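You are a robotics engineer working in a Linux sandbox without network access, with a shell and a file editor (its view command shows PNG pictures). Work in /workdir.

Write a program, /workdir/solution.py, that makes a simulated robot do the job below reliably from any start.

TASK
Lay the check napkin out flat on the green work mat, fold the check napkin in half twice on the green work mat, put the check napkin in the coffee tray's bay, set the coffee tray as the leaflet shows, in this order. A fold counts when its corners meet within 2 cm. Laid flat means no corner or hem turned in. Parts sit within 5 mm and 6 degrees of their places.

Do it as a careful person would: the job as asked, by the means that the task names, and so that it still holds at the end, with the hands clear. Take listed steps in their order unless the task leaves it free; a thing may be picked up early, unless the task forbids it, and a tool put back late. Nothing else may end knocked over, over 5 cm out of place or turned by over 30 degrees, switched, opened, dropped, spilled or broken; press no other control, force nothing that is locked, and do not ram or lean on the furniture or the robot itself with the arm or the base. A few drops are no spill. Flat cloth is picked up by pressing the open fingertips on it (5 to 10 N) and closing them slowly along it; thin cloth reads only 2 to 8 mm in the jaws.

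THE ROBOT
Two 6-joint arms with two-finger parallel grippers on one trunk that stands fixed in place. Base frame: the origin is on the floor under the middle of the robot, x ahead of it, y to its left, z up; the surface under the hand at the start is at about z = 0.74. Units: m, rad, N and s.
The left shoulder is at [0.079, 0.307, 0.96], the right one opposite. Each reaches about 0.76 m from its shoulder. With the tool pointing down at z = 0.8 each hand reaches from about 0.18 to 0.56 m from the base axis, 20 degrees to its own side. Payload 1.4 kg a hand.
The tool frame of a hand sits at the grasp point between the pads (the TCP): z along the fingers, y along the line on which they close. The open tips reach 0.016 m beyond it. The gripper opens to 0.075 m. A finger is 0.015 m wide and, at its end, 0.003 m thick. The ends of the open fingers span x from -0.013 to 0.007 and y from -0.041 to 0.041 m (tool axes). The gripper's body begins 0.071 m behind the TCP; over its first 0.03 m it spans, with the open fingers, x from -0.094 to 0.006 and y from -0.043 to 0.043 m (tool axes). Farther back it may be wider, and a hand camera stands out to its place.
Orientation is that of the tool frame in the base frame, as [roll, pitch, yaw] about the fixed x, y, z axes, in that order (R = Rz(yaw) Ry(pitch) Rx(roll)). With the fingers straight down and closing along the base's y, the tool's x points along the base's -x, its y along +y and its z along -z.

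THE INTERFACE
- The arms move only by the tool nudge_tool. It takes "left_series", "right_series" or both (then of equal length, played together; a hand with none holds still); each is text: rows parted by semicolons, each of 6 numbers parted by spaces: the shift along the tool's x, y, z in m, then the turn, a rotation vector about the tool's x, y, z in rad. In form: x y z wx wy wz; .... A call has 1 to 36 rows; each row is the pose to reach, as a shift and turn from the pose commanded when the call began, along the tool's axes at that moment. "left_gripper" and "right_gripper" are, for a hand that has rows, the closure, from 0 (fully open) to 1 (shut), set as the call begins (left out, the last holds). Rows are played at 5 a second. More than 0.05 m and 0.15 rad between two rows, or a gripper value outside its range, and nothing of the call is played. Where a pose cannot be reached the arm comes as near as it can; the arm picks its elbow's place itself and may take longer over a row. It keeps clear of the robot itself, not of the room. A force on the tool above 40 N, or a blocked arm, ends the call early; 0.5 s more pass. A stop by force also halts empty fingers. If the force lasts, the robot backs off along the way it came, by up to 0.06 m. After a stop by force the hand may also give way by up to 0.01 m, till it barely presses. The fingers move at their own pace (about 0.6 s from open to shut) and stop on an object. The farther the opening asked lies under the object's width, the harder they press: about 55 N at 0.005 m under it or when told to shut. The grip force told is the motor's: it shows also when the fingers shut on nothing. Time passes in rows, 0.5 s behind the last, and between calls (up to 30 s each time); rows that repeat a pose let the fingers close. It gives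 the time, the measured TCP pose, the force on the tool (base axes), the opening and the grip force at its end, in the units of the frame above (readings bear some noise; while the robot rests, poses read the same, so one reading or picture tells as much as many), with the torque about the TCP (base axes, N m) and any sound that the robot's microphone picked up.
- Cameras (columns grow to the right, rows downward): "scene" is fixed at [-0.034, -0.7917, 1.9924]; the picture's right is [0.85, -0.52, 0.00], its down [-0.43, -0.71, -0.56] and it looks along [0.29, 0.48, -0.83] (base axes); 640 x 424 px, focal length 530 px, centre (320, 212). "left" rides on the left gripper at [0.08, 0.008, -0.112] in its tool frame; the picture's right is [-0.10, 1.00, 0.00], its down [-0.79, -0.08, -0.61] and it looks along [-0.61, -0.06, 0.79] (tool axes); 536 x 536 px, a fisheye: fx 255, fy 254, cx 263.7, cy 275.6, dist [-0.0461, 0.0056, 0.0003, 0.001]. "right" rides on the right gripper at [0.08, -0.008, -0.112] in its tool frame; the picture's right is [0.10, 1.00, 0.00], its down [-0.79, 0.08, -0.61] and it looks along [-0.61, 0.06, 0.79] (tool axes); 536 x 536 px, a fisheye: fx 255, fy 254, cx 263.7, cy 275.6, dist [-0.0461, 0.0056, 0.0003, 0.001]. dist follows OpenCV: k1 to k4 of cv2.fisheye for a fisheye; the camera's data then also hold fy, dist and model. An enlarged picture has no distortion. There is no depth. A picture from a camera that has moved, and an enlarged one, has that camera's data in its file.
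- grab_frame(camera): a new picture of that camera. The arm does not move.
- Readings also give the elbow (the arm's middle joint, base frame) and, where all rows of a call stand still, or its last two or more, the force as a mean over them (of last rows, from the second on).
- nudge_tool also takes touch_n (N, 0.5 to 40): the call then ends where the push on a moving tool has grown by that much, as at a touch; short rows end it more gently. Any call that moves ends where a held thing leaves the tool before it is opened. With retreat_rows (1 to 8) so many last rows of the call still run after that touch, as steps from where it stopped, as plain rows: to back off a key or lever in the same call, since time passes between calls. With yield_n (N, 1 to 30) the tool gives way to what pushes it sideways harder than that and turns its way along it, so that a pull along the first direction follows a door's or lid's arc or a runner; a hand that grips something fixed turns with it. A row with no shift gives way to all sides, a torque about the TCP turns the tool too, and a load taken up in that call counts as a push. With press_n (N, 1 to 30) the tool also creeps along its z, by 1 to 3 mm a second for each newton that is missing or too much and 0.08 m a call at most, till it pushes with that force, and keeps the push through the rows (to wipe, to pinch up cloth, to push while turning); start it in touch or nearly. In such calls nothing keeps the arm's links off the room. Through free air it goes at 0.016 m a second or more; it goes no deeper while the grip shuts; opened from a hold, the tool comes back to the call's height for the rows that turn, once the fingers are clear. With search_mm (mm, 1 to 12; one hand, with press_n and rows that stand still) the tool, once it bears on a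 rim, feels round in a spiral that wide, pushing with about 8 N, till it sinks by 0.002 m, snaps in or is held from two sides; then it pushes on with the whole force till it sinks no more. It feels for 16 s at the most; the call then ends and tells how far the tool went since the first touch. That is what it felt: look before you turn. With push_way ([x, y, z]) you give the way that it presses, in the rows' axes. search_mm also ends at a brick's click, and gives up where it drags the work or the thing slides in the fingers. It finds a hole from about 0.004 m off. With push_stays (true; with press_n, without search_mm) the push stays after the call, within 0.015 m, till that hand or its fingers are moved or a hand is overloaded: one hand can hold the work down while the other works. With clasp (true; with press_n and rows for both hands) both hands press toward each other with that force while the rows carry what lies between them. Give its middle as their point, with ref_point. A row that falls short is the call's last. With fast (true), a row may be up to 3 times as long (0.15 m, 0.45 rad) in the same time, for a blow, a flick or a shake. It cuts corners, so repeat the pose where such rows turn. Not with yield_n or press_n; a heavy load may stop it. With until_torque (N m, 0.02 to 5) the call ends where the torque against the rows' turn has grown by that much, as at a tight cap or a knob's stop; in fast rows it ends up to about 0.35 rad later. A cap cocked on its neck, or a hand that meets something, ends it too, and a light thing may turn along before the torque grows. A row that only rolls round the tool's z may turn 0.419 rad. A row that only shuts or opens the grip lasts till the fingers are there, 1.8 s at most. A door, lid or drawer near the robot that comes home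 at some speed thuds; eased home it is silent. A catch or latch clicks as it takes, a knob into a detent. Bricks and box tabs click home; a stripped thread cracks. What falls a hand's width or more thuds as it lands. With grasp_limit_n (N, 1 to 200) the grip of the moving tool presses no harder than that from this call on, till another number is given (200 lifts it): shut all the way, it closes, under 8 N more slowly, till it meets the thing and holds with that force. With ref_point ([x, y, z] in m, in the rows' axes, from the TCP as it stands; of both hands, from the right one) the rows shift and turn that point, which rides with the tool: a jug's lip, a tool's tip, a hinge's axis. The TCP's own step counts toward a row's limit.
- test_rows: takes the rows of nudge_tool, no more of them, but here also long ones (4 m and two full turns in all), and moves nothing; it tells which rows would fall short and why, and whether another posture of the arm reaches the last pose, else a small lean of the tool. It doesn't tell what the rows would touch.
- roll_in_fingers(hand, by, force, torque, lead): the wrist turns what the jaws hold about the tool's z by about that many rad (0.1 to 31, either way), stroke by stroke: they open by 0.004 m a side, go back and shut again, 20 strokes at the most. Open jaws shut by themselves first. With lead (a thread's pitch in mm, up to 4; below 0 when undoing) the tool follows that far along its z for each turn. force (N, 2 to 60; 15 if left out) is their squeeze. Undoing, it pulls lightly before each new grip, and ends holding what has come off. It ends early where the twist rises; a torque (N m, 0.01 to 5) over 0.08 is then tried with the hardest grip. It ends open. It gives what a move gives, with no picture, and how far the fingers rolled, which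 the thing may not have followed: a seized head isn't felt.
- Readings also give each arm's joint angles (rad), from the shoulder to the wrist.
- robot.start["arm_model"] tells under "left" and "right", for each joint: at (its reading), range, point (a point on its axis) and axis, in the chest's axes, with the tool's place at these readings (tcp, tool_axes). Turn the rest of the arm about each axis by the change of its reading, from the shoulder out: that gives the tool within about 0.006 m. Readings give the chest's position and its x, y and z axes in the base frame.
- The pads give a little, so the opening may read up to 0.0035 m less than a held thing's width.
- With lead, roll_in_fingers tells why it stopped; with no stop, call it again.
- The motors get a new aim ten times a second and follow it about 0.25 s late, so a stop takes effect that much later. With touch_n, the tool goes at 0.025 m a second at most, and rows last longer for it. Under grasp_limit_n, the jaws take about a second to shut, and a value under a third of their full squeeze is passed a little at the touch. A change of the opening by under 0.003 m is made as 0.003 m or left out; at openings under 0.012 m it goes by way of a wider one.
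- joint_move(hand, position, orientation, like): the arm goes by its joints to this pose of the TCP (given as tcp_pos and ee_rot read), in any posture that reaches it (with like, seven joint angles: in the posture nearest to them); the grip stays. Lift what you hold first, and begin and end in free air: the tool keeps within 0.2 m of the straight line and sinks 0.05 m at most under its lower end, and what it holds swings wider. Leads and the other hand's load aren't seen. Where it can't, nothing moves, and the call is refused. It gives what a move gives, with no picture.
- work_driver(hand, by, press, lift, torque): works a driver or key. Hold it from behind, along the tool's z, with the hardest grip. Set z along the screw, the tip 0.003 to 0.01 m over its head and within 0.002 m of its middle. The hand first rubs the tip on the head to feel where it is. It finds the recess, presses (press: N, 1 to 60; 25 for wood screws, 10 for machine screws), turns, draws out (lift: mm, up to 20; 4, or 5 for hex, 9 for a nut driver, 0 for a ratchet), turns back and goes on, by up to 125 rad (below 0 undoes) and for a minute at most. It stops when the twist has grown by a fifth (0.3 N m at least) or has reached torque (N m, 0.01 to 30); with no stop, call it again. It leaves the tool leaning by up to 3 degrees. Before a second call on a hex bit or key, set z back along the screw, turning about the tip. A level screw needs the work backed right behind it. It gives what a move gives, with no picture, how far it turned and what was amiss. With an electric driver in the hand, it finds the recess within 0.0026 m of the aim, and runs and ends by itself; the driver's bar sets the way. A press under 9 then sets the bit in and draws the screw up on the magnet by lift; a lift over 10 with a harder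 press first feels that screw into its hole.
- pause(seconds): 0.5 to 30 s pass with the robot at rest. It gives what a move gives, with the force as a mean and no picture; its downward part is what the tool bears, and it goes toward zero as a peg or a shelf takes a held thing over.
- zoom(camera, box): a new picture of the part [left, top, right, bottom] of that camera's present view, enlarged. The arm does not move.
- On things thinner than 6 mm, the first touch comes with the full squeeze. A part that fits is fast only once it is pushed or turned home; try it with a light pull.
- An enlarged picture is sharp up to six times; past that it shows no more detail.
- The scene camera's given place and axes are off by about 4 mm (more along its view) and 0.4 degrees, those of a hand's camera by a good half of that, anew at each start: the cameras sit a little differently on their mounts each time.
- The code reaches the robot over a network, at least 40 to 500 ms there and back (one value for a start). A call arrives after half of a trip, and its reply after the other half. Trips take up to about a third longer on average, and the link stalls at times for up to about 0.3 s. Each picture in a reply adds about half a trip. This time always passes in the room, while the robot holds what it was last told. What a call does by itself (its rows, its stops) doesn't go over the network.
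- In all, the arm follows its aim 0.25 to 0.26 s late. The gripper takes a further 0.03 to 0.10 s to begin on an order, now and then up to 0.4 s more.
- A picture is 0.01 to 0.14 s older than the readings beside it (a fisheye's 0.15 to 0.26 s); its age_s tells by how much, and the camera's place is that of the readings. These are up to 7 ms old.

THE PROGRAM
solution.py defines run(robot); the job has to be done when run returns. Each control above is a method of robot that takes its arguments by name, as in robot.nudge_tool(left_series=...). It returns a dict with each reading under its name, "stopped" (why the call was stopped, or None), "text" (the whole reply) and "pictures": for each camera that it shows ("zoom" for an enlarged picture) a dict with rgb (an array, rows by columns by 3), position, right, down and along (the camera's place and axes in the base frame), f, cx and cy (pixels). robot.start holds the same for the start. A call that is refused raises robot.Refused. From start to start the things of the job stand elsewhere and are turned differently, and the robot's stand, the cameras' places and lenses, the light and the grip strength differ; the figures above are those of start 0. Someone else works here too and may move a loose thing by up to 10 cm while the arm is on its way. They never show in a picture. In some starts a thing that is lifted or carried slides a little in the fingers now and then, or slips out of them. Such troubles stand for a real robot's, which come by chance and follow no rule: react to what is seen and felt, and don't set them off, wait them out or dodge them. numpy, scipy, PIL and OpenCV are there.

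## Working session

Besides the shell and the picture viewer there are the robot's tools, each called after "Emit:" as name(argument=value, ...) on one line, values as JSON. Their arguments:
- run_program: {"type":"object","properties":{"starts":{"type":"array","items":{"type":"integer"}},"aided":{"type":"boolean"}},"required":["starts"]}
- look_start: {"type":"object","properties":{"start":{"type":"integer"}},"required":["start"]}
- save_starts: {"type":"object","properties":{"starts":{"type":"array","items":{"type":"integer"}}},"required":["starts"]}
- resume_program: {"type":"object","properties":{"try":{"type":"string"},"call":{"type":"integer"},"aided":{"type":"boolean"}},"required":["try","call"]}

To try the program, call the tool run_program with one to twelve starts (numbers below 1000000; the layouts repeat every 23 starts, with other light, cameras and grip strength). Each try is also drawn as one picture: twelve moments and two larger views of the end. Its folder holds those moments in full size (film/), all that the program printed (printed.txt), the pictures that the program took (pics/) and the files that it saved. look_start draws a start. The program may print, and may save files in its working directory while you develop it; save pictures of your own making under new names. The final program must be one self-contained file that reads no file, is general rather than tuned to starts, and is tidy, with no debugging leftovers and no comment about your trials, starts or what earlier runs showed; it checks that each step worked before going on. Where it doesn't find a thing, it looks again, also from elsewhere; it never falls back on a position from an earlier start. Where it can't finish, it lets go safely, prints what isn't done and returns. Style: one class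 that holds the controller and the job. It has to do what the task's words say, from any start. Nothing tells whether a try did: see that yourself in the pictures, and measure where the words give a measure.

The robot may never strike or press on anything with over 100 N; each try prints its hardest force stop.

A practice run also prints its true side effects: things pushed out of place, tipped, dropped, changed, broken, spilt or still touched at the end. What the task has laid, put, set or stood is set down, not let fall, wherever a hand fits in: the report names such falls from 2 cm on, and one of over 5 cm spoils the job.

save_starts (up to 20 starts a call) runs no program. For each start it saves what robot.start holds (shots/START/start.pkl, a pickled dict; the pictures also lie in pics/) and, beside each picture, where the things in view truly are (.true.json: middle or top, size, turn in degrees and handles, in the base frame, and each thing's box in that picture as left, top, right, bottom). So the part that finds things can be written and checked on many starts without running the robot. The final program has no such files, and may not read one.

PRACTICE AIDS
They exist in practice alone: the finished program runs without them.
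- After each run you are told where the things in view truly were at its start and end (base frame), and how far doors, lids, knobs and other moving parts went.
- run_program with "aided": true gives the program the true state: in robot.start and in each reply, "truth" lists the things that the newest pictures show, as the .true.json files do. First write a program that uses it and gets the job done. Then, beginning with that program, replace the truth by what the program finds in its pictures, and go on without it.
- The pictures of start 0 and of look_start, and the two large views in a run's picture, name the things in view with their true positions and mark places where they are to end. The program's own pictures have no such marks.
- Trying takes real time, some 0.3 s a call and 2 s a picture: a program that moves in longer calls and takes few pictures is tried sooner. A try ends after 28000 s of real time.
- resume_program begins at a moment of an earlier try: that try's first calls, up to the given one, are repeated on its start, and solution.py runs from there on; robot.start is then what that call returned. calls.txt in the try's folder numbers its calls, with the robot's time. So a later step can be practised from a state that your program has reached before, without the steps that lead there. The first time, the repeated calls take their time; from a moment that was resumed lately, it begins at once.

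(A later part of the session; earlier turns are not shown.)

View /workdir/v/a.png

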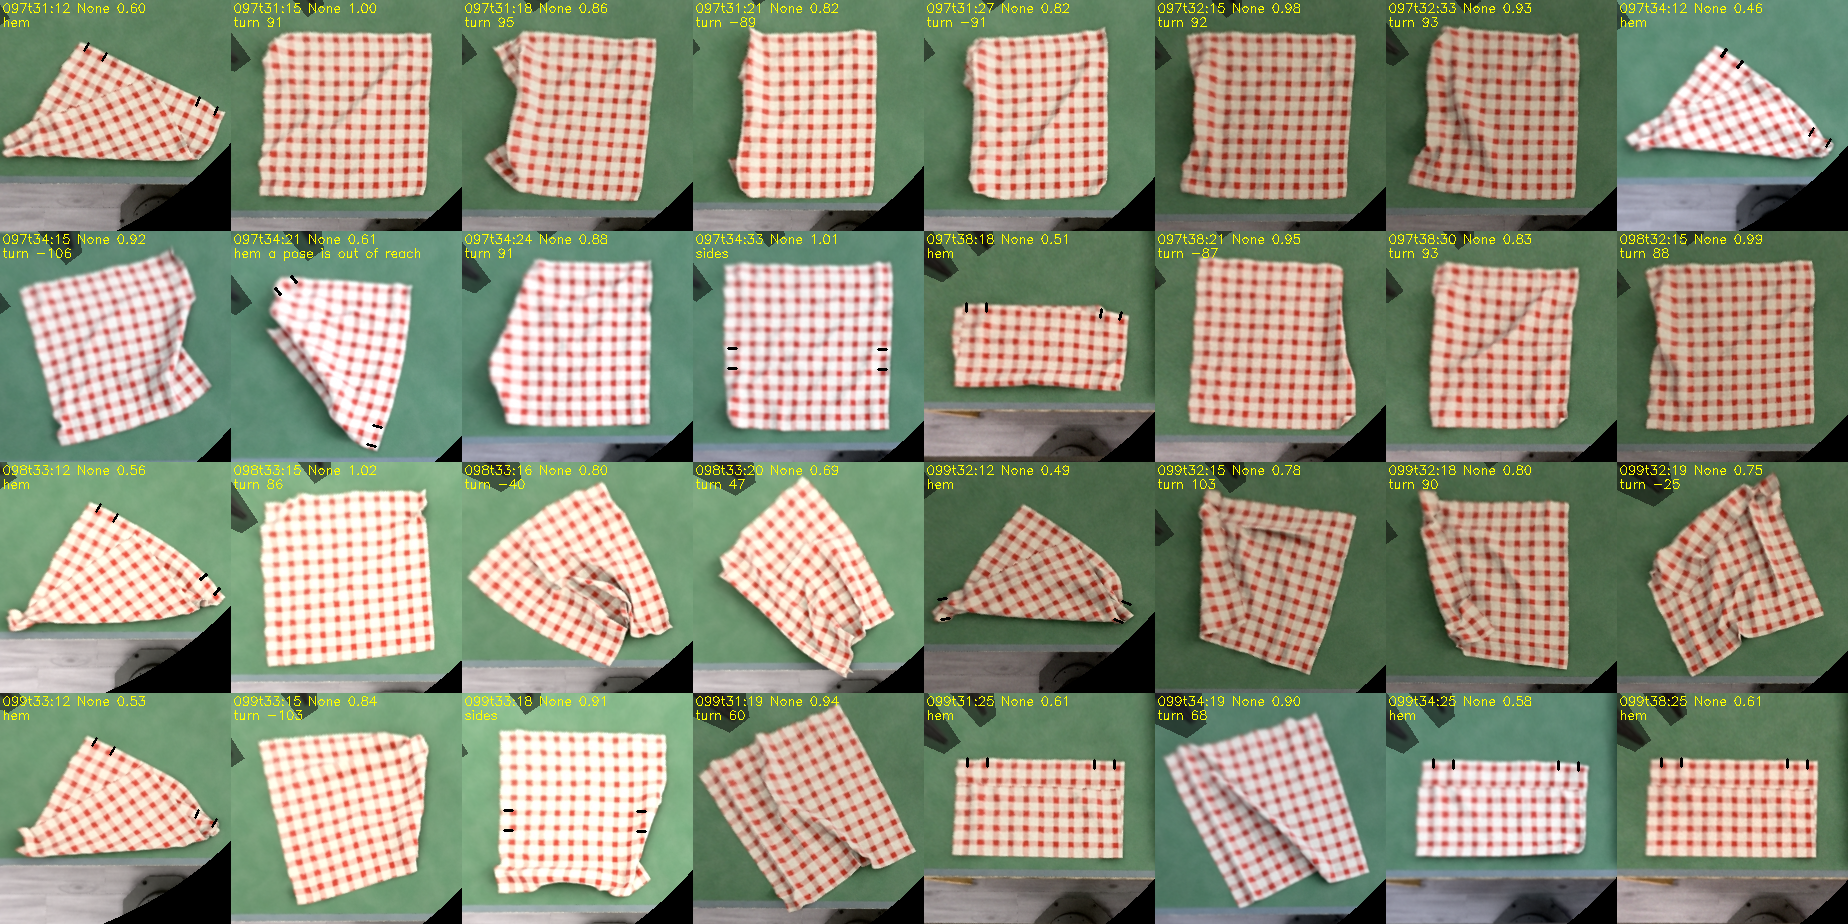

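```bash
cd /workdir; wc -l src/*.py; cat src/l_cloth.py
```

```text
    76 src/a_head.py
   197 src/b_geom.py
    95 src/c_tray.py
   224 src/d_napkin.py
   118 src/dev.py
   178 src/e_parts.py
   426 src/k_motion.py
   427 src/l_cloth.py
   238 src/m_parts.py
  1979 total

    # ------------------------------------------------------------ handling the napkin

    def read_napkin(self, view, middle, half=0.29):
        off_limits = [(self.tray, TRAY_HALF + 0.008), (self.crockery, CROCKERY_HALF + 0.008)]
        return read_napkin(view, middle, off_limits, half)

    def find_napkin(self):
        """Look at the napkin from above, and from elsewhere till a view shows all of it."""
        work = self.work + [NAPKIN / 2, 0]
        place, best = self.napkin_at, None
        for hand, z, back, aside in (("right", 1.04, 0.12, 0), ("right", 1.08, 0.12, -0.15), ("left", 1.06, 0.12, 0.1),
                                     ("left", 1.08, 0.18, 0.25), ("right", 1.08, 0.18, -0.3)):
            place = place if best or place is self.napkin_at and not aside else work + [0, aside]
            self.travel({h: self.viewpoint(h, place, z, back) if h == hand else self.parked(h) for h in HANDS}, hold=1)
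            napkin = self.read_napkin(self.look(hand), place)
            if napkin and (not best or napkin["area"] > best["area"] or napkin["cut"].sum() < 8):
                best, place = napkin, napkin["middle"]
                if napkin["cut"].sum() < 8:
                    break
        if not best:
            raise Trouble("the napkin isn't found")
        self.napkin_at = best["middle"]
        return best

    def refined(self, hand, napkin, place):
        """A place on the napkin, corrected by a close look from the hand that hovers over it."""
        closer = self.read_napkin(self.look(hand), place, 0.25)
        ahead = -0.012 * self.goal[hand][1][:2, 0]
        shift, fit = shift_between(napkin, closer, place + ahead) if closer else (np.zeros(2), 0)
        self.pr("SHIFT", hand, shift, fit)
        if fit < 0.7 or length(shift) > 0.035:
            raise Trouble("the napkin has moved")
        return place + shift

    def holds_cloth(self, hand):
        return 0.0007 < self.width(hand) < 0.02

    def press_on_cloth(self, grips, shifts=None, opening=None):
        """Press the fingertips on the mat. The arms give a little toward their shoulders."""
        poses = {}
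        for hand, (place, *stance) in grips.items():
            place = place + 0.002 * unit(place - self.shoulder(hand)) + (shifts[hand] if shifts else 0)
            poses[hand] = standing(place, 0.002, *stance)
        self.move(poses, pace=0.015, opening=opening, push=dict.fromkeys(grips, -7 * UP), slips=True)

    def work_jaws(self, grips, start, end, outward):
        """Take the pressed jaws from one opening to another, while each hand moves so that only
        its outward fingertip slides."""
        for width in np.linspace(start, end, 5)[1:]:
            shifts = {hand: (width - start) / 2 * outward[hand] for hand in grips}
            self.press_on_cloth(grips, shifts, dict.fromkeys(grips, width) if end > start else None)
            if end < start:
                self.jaws(dict.fromkeys(grips, width), grasp_limit_n=30, slips=True)

    def hover(self, grips, opening):
        """Go over grips, which map a hand to (place, heading, lean[, tilt]), to look closely."""
        poses = {hand: standing(place, 0.085, *stance) for hand, (place, *stance) in grips.items()}
        self.travel({**{hand: self.parked(hand) for hand in HANDS}, **poses},
                    opening=dict.fromkeys(grips, opening), hold=1)

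    def pinch(self, napkin, grips, outward=None):
        """Pinch up the napkin at the grips over which the hands hover. With outward, only the
        fingertip on that side slides."""
        grips = {hand: (self.refined(hand, napkin, place), *stance) for hand, (place, *stance) in grips.items()}
        self.move({hand: standing(place, 0.022, *stance) for hand, (place, *stance) in grips.items()}, pace=0.03)
        self.settle(grips, within=0.002, tries=2)
        self.press_on_cloth(grips)
        self.snap("press")
        if outward:
            self.work_jaws(grips, SCOOP, 0, outward)
        for limit in (30, 200):
            self.jaws(dict.fromkeys(grips, 0), grasp_limit_n=limit, slips=True)
        self.snap("shut")
        self.move({hand: self.raised(hand, TABLE + 0.012) for hand in grips}, pace=0.01, slips=True)
        self.pr("W", [self.width(hand) for hand in grips])
        if not all(map(self.holds_cloth, grips)):
            raise Trouble("a pinch came up empty")

    def scoop(self, napkin, edge, inward, heading):
        """Take all layers at an edge: one fingertip holds them down while the other, set on the
        mat beside them, pushes them up against it. Gives the place of the grip."""
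        grips = {"right": (edge + (PLEAT - SCOOP / 2) * inward, heading, 0, 2.5 * inward @ way(heading + 90))}
        self.hover(grips, SCOOP)
        self.pinch(napkin, grips, {"right": -inward})
        return self.goal["right"][0][:2]

    def let_go(self, opening=PINCH):
        self.jaws(dict.fromkeys(HANDS, opening))
        self.snap("open")
        self.move({hand: self.raised(hand) for hand in HANDS})

    def span(self):
        return length(self.pose("left")[0] - self.pose("right")[0])

    def held(self, grips, middle, z, span, along=90, lean=10):
        """Both hands' poses, with the line from the right to the left one turned to a heading."""
        turn = wrap(along - heading_of(grips["left"][0] - grips["right"][0]))
        poses = {}
        for hand, (_, heading, _) in grips.items():
            place = middle + SIDE[hand] * span / 2 * way(along)
            bearing = heading_of(place - self.shoulder(hand))
            heading = bearing + np.clip(wrap(heading - bearing) + turn, -103, 103)
            facing = -SIDE[hand] * way(along) @ way(heading)
            poses[hand] = at_height(place, TABLE + z), pointing(heading, lean + facing * np.clip(250 * (0.24 - span), 0, 25))
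        return poses

    def lay(self, grips, start, end, drop, span, tilt, swing=None):
        """Lay what hangs by its drop from both hands, drawing it from one place to another. The
        fingertips tilt ahead, so that a hem can't roll under, or back, so that a fold lies even.
        Where stubs hang beside the grips, the hands swing (back, inward) as these land."""
        run, back = length(end - start), unit(start - end)
        spare = max(run - drop - 0.02, 0)
        steps = [(run, drop + 0.015, 0), (run - 0.03 - 0.7 * spare, drop - 0.015 - 0.2 * spare, 0),
                 (0.058 + 0.5 * spare, 0.055, 0)]
        if swing:
            rear, slack = swing[0], np.clip(span - 0.178, 0, 2 * swing[1])
            steps += [(0.03, 0.042, 0), (0.008 - 0.3 * rear, 0.034, 0), (0.008 + 0.35 * rear, 0.02, 0.7 * slack),
                      (0.008 + 0.7 * rear, 0.008, slack), (0.008 + 0.7 * rear, 0.004, slack), (0, 0.004, 0)]
        else:
            steps += [(0.008 + 0.5 * spare, 0.02, 0), (0.004, 0.012, 0), (0, 0.006, 0)]
        tilted = rotation(np.radians(tilt) * np.cross(UP, np.r_[back, 0]))
        poses = [{hand: (tip, tilted @ axes if z < 0.06 else axes)
                  for hand, (tip, axes) in self.held(grips, end + short * back, z, span - slack).items()}
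                 for short, z, slack in steps]
        self.move(poses[0], pace=0.035, hold=3)
        self.snap("high")
        for part, pace in ((poses[1:5], 0.028), (poses[5:], 0.009)) if swing else ((poses[1:], 0.028),):
            self.move({hand: [pose[hand] for pose in part] for hand in HANDS}, pace=pace)
            self.snap("down")

    def grips_near(self, hand, napkin, tip, line):
        """Grips on a tip of the outline, as (cost, (place, heading, lean)). A pinch takes best
        where it closes along the weave with both fingertips on the cloth."""
        places = napkin["places"][napkin["mask"] & (length(napkin["places"] - tip) < 0.06)]
        places = places[np.argsort(length(places - tip))]
        weave = looked_up(napkin, "weave", places).mean()
        inward = unit(places.mean(0) - tip)
        options = [(tip + 0.02 * inward, heading_of(inward) + turn, cost)
                   for turn, cost in ((0, 50), (180, 55), (45, 75), (-45, 75), (90, 90), (-90, 90))]
        for heading in np.degrees(np.angle(weave)) / 4 + np.arange(0, 360, 90) if abs(weave) > 0.4 else ():
            fits = pinchable(napkin, places, heading)
            if fits.any() and length(places[fits.argmax()] - tip) < 0.048:
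                options.append((places[fits.argmax()], heading, 12 * abs(np.sin(np.radians(heading - line)))))
        grips = []
        for place, heading, cost in sorted(options, key=lambda option: option[2]):
            stance = len(grips) < 3 and self.stance(
                hand, place, [(heading + turn, abs(turn)) for turn in (0, 10, -10)], most_lean=40)
            for lean in (stance[1], stance[1] + 20) if stance else ():
                if lean <= 40:
                    grips.append((cost + 0.7 * lean, (place, stance[0], lean)))
        return grips

    def has_room(self, grips):
        """Whether the hands can take these grips and carry the napkin by them."""
        span = length(grips["left"][0] - grips["right"][0])
        poses = [{hand: standing(place, z, *stance) for hand, (place, *stance) in grips.items()} for z in (0, 0.11)]
        poses.append(self.held(grips, self.work + [0.15, 0], 0.33, span - PINCH))
        return span > 0.12 and all(self.room(pose, spare=0.025) > 0.008 for pose in poses)

    def hem_grips(self, napkin, tried):
        """Grips that close along the best far hem near its two ends, or None. Hems near the places
        in tried come last."""
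        plans = []
        for worth, ends in hems_of(napkin) if napkin["area"] > 0.37 else ():
            grips = {}
            for hand, (place, heading) in zip(HANDS, ends[::-1]):
                stance = self.stance(hand, place, [(heading - 90 + turn, abs(turn)) for turn in (0, 10, -10)])
                if stance and abs(wrap(heading - 90)) < 65:
                    grips[hand] = place, *stance
            if len(grips) == 2 and length(ends[0][0] - ends[1][0]) > 0.205 and self.has_room(grips):
                middle = (ends[0][0] + ends[1][0]) / 2
                cost = sum(0.1 * abs(heading) + 0.2 * lean for _, heading, lean in grips.values())
                cost += sum(25 * (length(middle - place) < 0.07) for place in tried)
                plans.append((500 * worth - cost, len(plans), grips))
                self.pr("  hem", round(500 * worth), round(cost), [(g[0].round(3), round(g[1]), g[2]) for g in grips.values()])
        return max(plans)[2] if plans and max(plans)[0] > 0 else None

    def tip_grips(self, napkin, tried):
        """Grips on both ends of the napkin's longest reach that the hands can get at."""
        pairs = [(length(left - right) - 0.1 * abs(unit(left - right)[0])
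                  - sum(0.2 * (length((left + right) / 2 - place) < 0.03) for place in tried), left, right)
                 for left, right in permutations(tips_of(napkin), 2) if left[1] > right[1]]
        for _, left, right in sorted(pairs, key=lambda pair: -pair[0]):
            line = heading_of(left - right)
            choices = product(self.grips_near("left", napkin, left, line), self.grips_near("right", napkin, right, line))
            for choice in sorted(choices, key=lambda choice: choice[0][0] + choice[1][0]):
                grips = dict(zip(HANDS, (grip for _, grip in choice)))
                if self.has_room(grips):
                    return grips
        raise Trouble("the napkin is out of reach")

    def hang(self, grips, z=0.345):
        """Lift the napkin and draw it taut between the hands. Gives their distance."""
        over = self.work + [0.15, 0]
        span = min(self.span() - 0.006, 0.29)
        self.travel(self.held(grips, over, z, span), height=TABLE + 0.15, pace=0.035)
        while span < 0.34 and span - self.span() < 0.006:
            span += 0.008 if span < 0.25 else 0.012
            self.move(self.held(grips, over, z, span))
        self.pr("SPAN", span, self.span())
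        self.nap("hang")
        return self.span() - 0.003

    def spread_by_tips(self, napkin, grips):
        """Lift the heap by two tips and draw it out toward the robot."""
        self.hover(grips, PINCH)
        self.pinch(napkin, grips)
        span = self.hang(grips)
        self.lay(grips, self.work + [0.36, 0], self.work + [0.026, 0], 0.24 if span > 0.3 else 0.3, span, 30)
        self.let_go()

    def spread_by_hem(self, napkin, grips):
        """Lift the napkin by a hem, lay it down with the same face up and stroke out the pinches."""
        left, right = (grips[hand][0] for hand in HANDS)
        self.hover(grips, PINCH)
        self.pinch(napkin, {"left": grips["left"]})
        tip, axes = self.goal["left"]
        self.move({"left": (at_height(tip[:2] + 0.015 * unit(right - left), TABLE + 0.04), axes)}, pace=0.015)
        self.pinch(napkin, {"right": grips["right"]})
        span = self.hang(grips)
        start, end = self.work - [0.05, 0], self.work + [0.31, 0]
        down = {}
        for hand in HANDS:
            place = end + SIDE[hand] * span / 2 * way(90)
            down[hand] = place, *(self.stance(hand, place, [(0, 0), (-10 * SIDE[hand], 10)], (TABLE, TABLE + 0.05)) or (0, 45))
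        self.lay(grips, start, end, 0.32, span, max(lean for _, _, lean in down.values()) - 10,
                 swing=(self.P.get('rear', 0.02), 0.026))
        self.press_on_cloth(down)
        self.work_jaws(down, 0, PINCH + 0.002, {hand: SIDE[hand] * way(90) for hand in HANDS})
        self.snap("ironed")
        self.move({hand: self.raised(hand) for hand in HANDS})

    def spread_by_sides(self, napkin):
        """Lift the napkin by both sides and lay it down double, the top half the longer. Both
        halves hang free and are drawn out, which undoes what is turned in at their hems."""
        line, grips = 90 + weave_heading(napkin), {}
        for hand in HANDS:
            places = napkin["middle"] + 0.025 * way(line + 90) + SIDE[hand] * np.arange(0, 0.2, CELL)[:, None] * way(line)
            heading = line + 90 + 90 * SIDE[hand]
            grips[hand] = places[np.flatnonzero(np.r_[True, pinchable(napkin, places[1:], heading)])[-1]], heading, 10
        if not self.has_room(grips):
            raise Trouble("the napkin's sides are out of reach")
        self.hover(grips, PINCH)
        self.pinch(napkin, grips)
        self.lay(grips, self.work + [0.3, 0], self.work, 0.215, self.hang(grips, 0.25), -25)
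        self.let_go(0.02)

    def turn_napkin(self, napkin, angle):
        """Turn the napkin under two fingertips and slide it to the work place."""
        def fingertips(middle, radius, turned, z):
            return {hand: standing(middle + SIDE[hand] * radius * way(90 + turned), z, turned - 20 * SIDE[hand])
                    for hand in HANDS}

        start, end = napkin["middle"], self.work + [NAPKIN / 2, 0]
        detour = np.array([min(end[0], self.mat_edge + 0.23), end[1]]) - (start + end) / 2
        angle = np.clip(1.12 * angle, -115, 115)        # the cloth falls behind
        radii = np.arange(0.09, 0.161, 0.005)
        depths = [looked_up(napkin, "depth", start + side * radii[:, None] * way(90 - angle / 2)) for side in (-1, 1)]
        radius = radii[np.minimum(*depths) > 0.025].max(initial=0.09)
        push = dict.fromkeys(HANDS, -7 * UP)
        self.travel(fingertips(start, radius, -angle / 2, 0.035), opening=dict.fromkeys(HANDS, 0))
        self.move(fingertips(start, radius, -angle / 2, 0.002), pace=0.012, push=push)
        path = [fingertips(start + share * (end - start) + np.sin(np.pi * share) * detour, radius,
                           (share - 0.5) * angle, 0.002) for share in np.linspace(0.125, 1, 8)]
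        self.move({hand: [poses[hand] for poses in path] for hand in HANDS}, pace=0.018, push=push)
        self.move({hand: self.raised(hand) for hand in HANDS})

    def spread(self, napkin):
        """One step toward lying flat. A heap is drawn out by its tips and then by a hem. What
        stays turned in after that is brought to the front or back, and hung from the sides."""
        last, self.last_step = self.last_step[-2:], self.last_step[-1:]
        self.napkin_at = self.work + [NAPKIN / 2, 0]
        if napkin["area"] > 0.66 and "sides" not in last[-1:]:
            angle = best_turn(napkin) if "turn" not in last[-1:] else -weave_heading(napkin)
            if abs(angle) > 25 or length(napkin["middle"] - self.napkin_at) > 0.07:
                self.last_step.append("turn")
                return self.turn_napkin(napkin, angle)
            self.last_step.append("sides")
            return self.spread_by_sides(napkin)
        grips, spread = self.hem_grips(napkin, self.tried), self.spread_by_hem
        if not grips:
            grips, spread = self.tip_grips(napkin, self.tried), self.spread_by_tips
        self.last_step.append("hem")
        self.tried = self.tried[-3:] + [(grips["left"][0] + grips["right"][0]) / 2]
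        spread(napkin, grips)
        self.tried = []

    def fold_lengthwise(self, napkin):
        """Pinch up both ends of the middle line, lift the napkin by them and lay it down double."""
        middles = side_middles(napkin)
        first = (middles @ way(90)).argmax()
        right, left = halving_thread(napkin, heading_of(middles[first] - middles[first - 2]))
        line = heading_of(left - right)
        grips = {hand: (end - SIDE[hand] * 0.012 * way(line), line + 90 + 90 * SIDE[hand], 10)
                 for hand, end in zip(HANDS, (left, right))}
        self.hover(grips, PINCH)
        self.pinch(napkin, grips)
        left, right = (self.goal[hand][0][:2] for hand in HANDS)
        span = length(left - right)
        self.move(self.held(grips, (left + right) / 2, 0.205, span, line), pace=0.025)
        self.pr("SPAN", span, self.span())
        self.nap("hang")
        self.lay(grips, self.fold_at + [0.255, 0], self.fold_at, 0.175, span, -25)
        self.let_go(0.02)
        self.napkin_at = self.fold_at + [NAPKIN / 4, 0]

    def fold_over(self, napkin):
        """Carry the left end of the doubled napkin over onto the right one, turning the hand with
        it. The grip leaves the hem curled back, so that is smoothed out."""
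        hand = "right"
        end, start = sorted(side_middles(napkin), key=lambda middle: middle[1])[::3]
        across, heading = unit(end - start), heading_of(start - end) - 90
        landing = end - (PLEAT + 0.002) * across
        self.hover({hand: (landing, heading)}, SCOOP)
        landing = self.refined(hand, napkin, landing)
        grip = self.scoop(napkin, start, across, heading)
        radius = length(landing - grip) / 2
        self.move({hand: [standing(grip + (1 - np.cos(np.radians(angle))) / 2 * (landing - grip),
                                   0.013 + 0.85 * radius * np.sin(np.radians(angle)) ** 1.3, heading,
                                   tilt=np.interp(angle, [60, 160], [0, 55]))
                          for angle in (15, 35, 60, 90, 120, 145, 165, 180)]}, pace=0.02)
        self.jaws({hand: 0.016})
        tip, axes = self.goal[hand]
        self.move({hand: (tip - 0.07 * axes[:, 2] + 0.02 * UP, axes)}, pace=0.02)
        self.lay4("out")
        for aside in (0.055, 0, -0.055):
            self.smooth(landing + PLEAT * across + aside * way(heading), heading)
        self.napkin_at = end - NAPKIN / 4 * across

    def smooth(self, hem, heading):
        """Hold the napkin down near its fold with the left hand, and wipe its top half out to the
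        right, past a place on its hem, with one fingertip of the right hand."""
        def pin(z):
            return standing(hem + 0.145 * way(heading + 90), z, heading, tilt=-45)

        def wipe(short, z):
            return standing(hem + (short - JAW / 2) * way(heading + 90), z, heading, tilt=-6)

        self.travel({"left": pin(0.03), "right": wipe(0.095, 0.05)}, TABLE + 0.06, opening={"left": 0, "right": JAW})
        self.move({"left": pin(0.003)}, pace=0.015, push={"left": -9 * UP})
        self.move({"right": [wipe(0.095, 0.024), wipe(0.095, 0.002), wipe(-0.012, 0.002)]}, pace=0.013)
        self.move({hand: self.raised(hand, TABLE + 0.06) for hand in HANDS})
        self.lay4("smoothed")

    def put_in_bay(self, napkin):
        """Take the folded napkin by its far hems, turn it to the right and draw it over the rim
        into the bay. Held by its hems, its layers can't shift."""
        hand = "right"
        folds, hems = sorted(side_middles(napkin), key=lambda middle: middle[0])[::3]
        heading = heading_of(hems - folds) + 90
        grip = self.scoop(napkin, hems, unit(folds - hems), heading)
        self.travel({hand: standing(grip + [0.01, 0], 0.06, heading)}, TABLE + 0.06, pace=0.022)
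        left = way(self.tray[2] + 90)
        end = placed(self.tray, [BAY, 0]) - (NAPKIN / 4 - PLEAT) * left
        rim = end + 0.19 * left
        turned = grip + min(length(rim - grip) / 2, 0.1) * unit(rim - grip) + [0.03, 0]
        self.move({hand: [standing(turned, 0.06, (heading + 2 * self.tray[2]) / 3)] + [
            standing(place, z, self.tray[2]) for place, z in ((rim, 0.06), (end + 0.04 * left, 0.06), (end, 0.026))]},
            pace=0.022)
        self.jaws({hand: 0.06})
        self.move({hand: self.raised(hand)})

    def napkin_in_bay(self):
        """What a view from above shows of the napkin in and round the bay, or None."""
        bay = placed(self.tray, [BAY, 0])
        self.travel({"right": self.viewpoint("right", bay, 1.02), "left": self.parked("left")}, hold=1)
        view = self.look("right")
        self.sight_tray(view)
        return read_napkin(self.calibrated(view), bay, [], 0.22)

    def folds_in(self, napkin):
        """How many even folds the napkin's outline shows, or None where it isn't neat."""
        corners, short, stray = quadrangle(napkin)
        sides = np.sort(length(corners - np.roll(corners, 1, 0)))
        self.pr("QUAD area %.2f" % napkin["area"], corners.round(3).tolist(), "short", short.round(3), "stray %.3f" % stray, "sides", sides.round(3))
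        for folds, (parts, leeway) in enumerate((([1, 1, 1, 1], 0.01), ([2, 2, 1, 1], 0.012), ([2, 2, 2, 2], 0.016))):
            if max(short.max(), stray) < leeway and np.abs(sides - NAPKIN / np.array(parts)).max() < leeway + 0.007:
                return folds
        return None

    def release_napkin(self):
        """After a failed step: set the napkin down on the mat, open the jaws and take the hands apart."""
        apart = 0.01 * unit((self.pose("left")[0] - self.pose("right")[0]) * [1, 1, 0])
        if self.room(self.goal) < 0.03:
            self.attempt(self.move, {hand: (tip + SIDE[hand] * apart, axes) for hand, (tip, axes) in self.goal.items()})
        holding = {hand: self.goal[hand] for hand in HANDS if self.holds_cloth(hand)}
        if any(tip[2] > TABLE + 0.05 for tip, _ in holding.values()):
            shift = self.work + [0.2, 0] - np.mean([tip[:2] for tip, _ in holding.values()], 0)
            if len(holding) == 1:
                free = next(hand for hand in HANDS if hand not in holding)
                self.attempt(self.travel, {free: self.parked(free)})
            self.attempt(self.move, {hand: [(at_height(tip[:2] + shift, tip[2]), axes),
                                            (at_height(tip[:2] + shift - [0.05, 0], TABLE + 0.03), axes)]
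                                     for hand, (tip, axes) in holding.items()}, pace=0.03)
        self.attempt(self.let_go)
        self.withdraw()

    def clear_the_mat(self):
        """Choose where to work, clear of the crockery, and slide the coffee tray to the right of it."""
        crockery = placed(self.crockery, CROCKERY_HALF * np.array([[1, -1], [-1, -1]]))[:, 1].min()
        self.work = np.array([max(self.mat_edge + 0.035, 0.295), min(0.0, crockery - 0.25)])
        x = max(self.mat_edge + 0.03, 0.305)
        self.fold_at = np.array([x, min(self.work[1], np.sqrt(0.512 ** 2 - (x + 0.066) ** 2) - 0.415)])
        self.napkin_at = self.work + [NAPKIN / 2, 0]
        self.aside = np.array([min(self.work[0] + 0.2, self.mat_edge + 0.28),
                               min(self.work[1] - 0.42, self.fold_at[1] - 0.39), 0])
        self.beside = np.array([max(self.mat_edge + 0.14, 0.34), min(crockery - 0.24, 0.05), 90])
        self.home = self.tray
        self.slide_tray(self.aside)

    def do_napkin(self):
        """Flatten, fold and stow the napkin. A step that leaves it untidy starts this anew."""
        folds = None
        for _ in range(self.P.get("steps", 24)):
            try:
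                napkin = self.find_napkin()
                seen = self.folds_in(napkin)
                folds = seen if seen == 0 or (folds is not None and seen in (folds, folds + 1)) else None
                self.lay4("folds %s" % folds)
                if folds == 2:
                    return self.put_in_bay(napkin)
                {None: self.spread, 0: self.fold_lengthwise, 1: self.fold_over}[folds](napkin)
            except Trouble as trouble:
                self.pr("FAILED", trouble)
                self.release_napkin()
        raise Trouble("the napkin doesn't come out neat")
```

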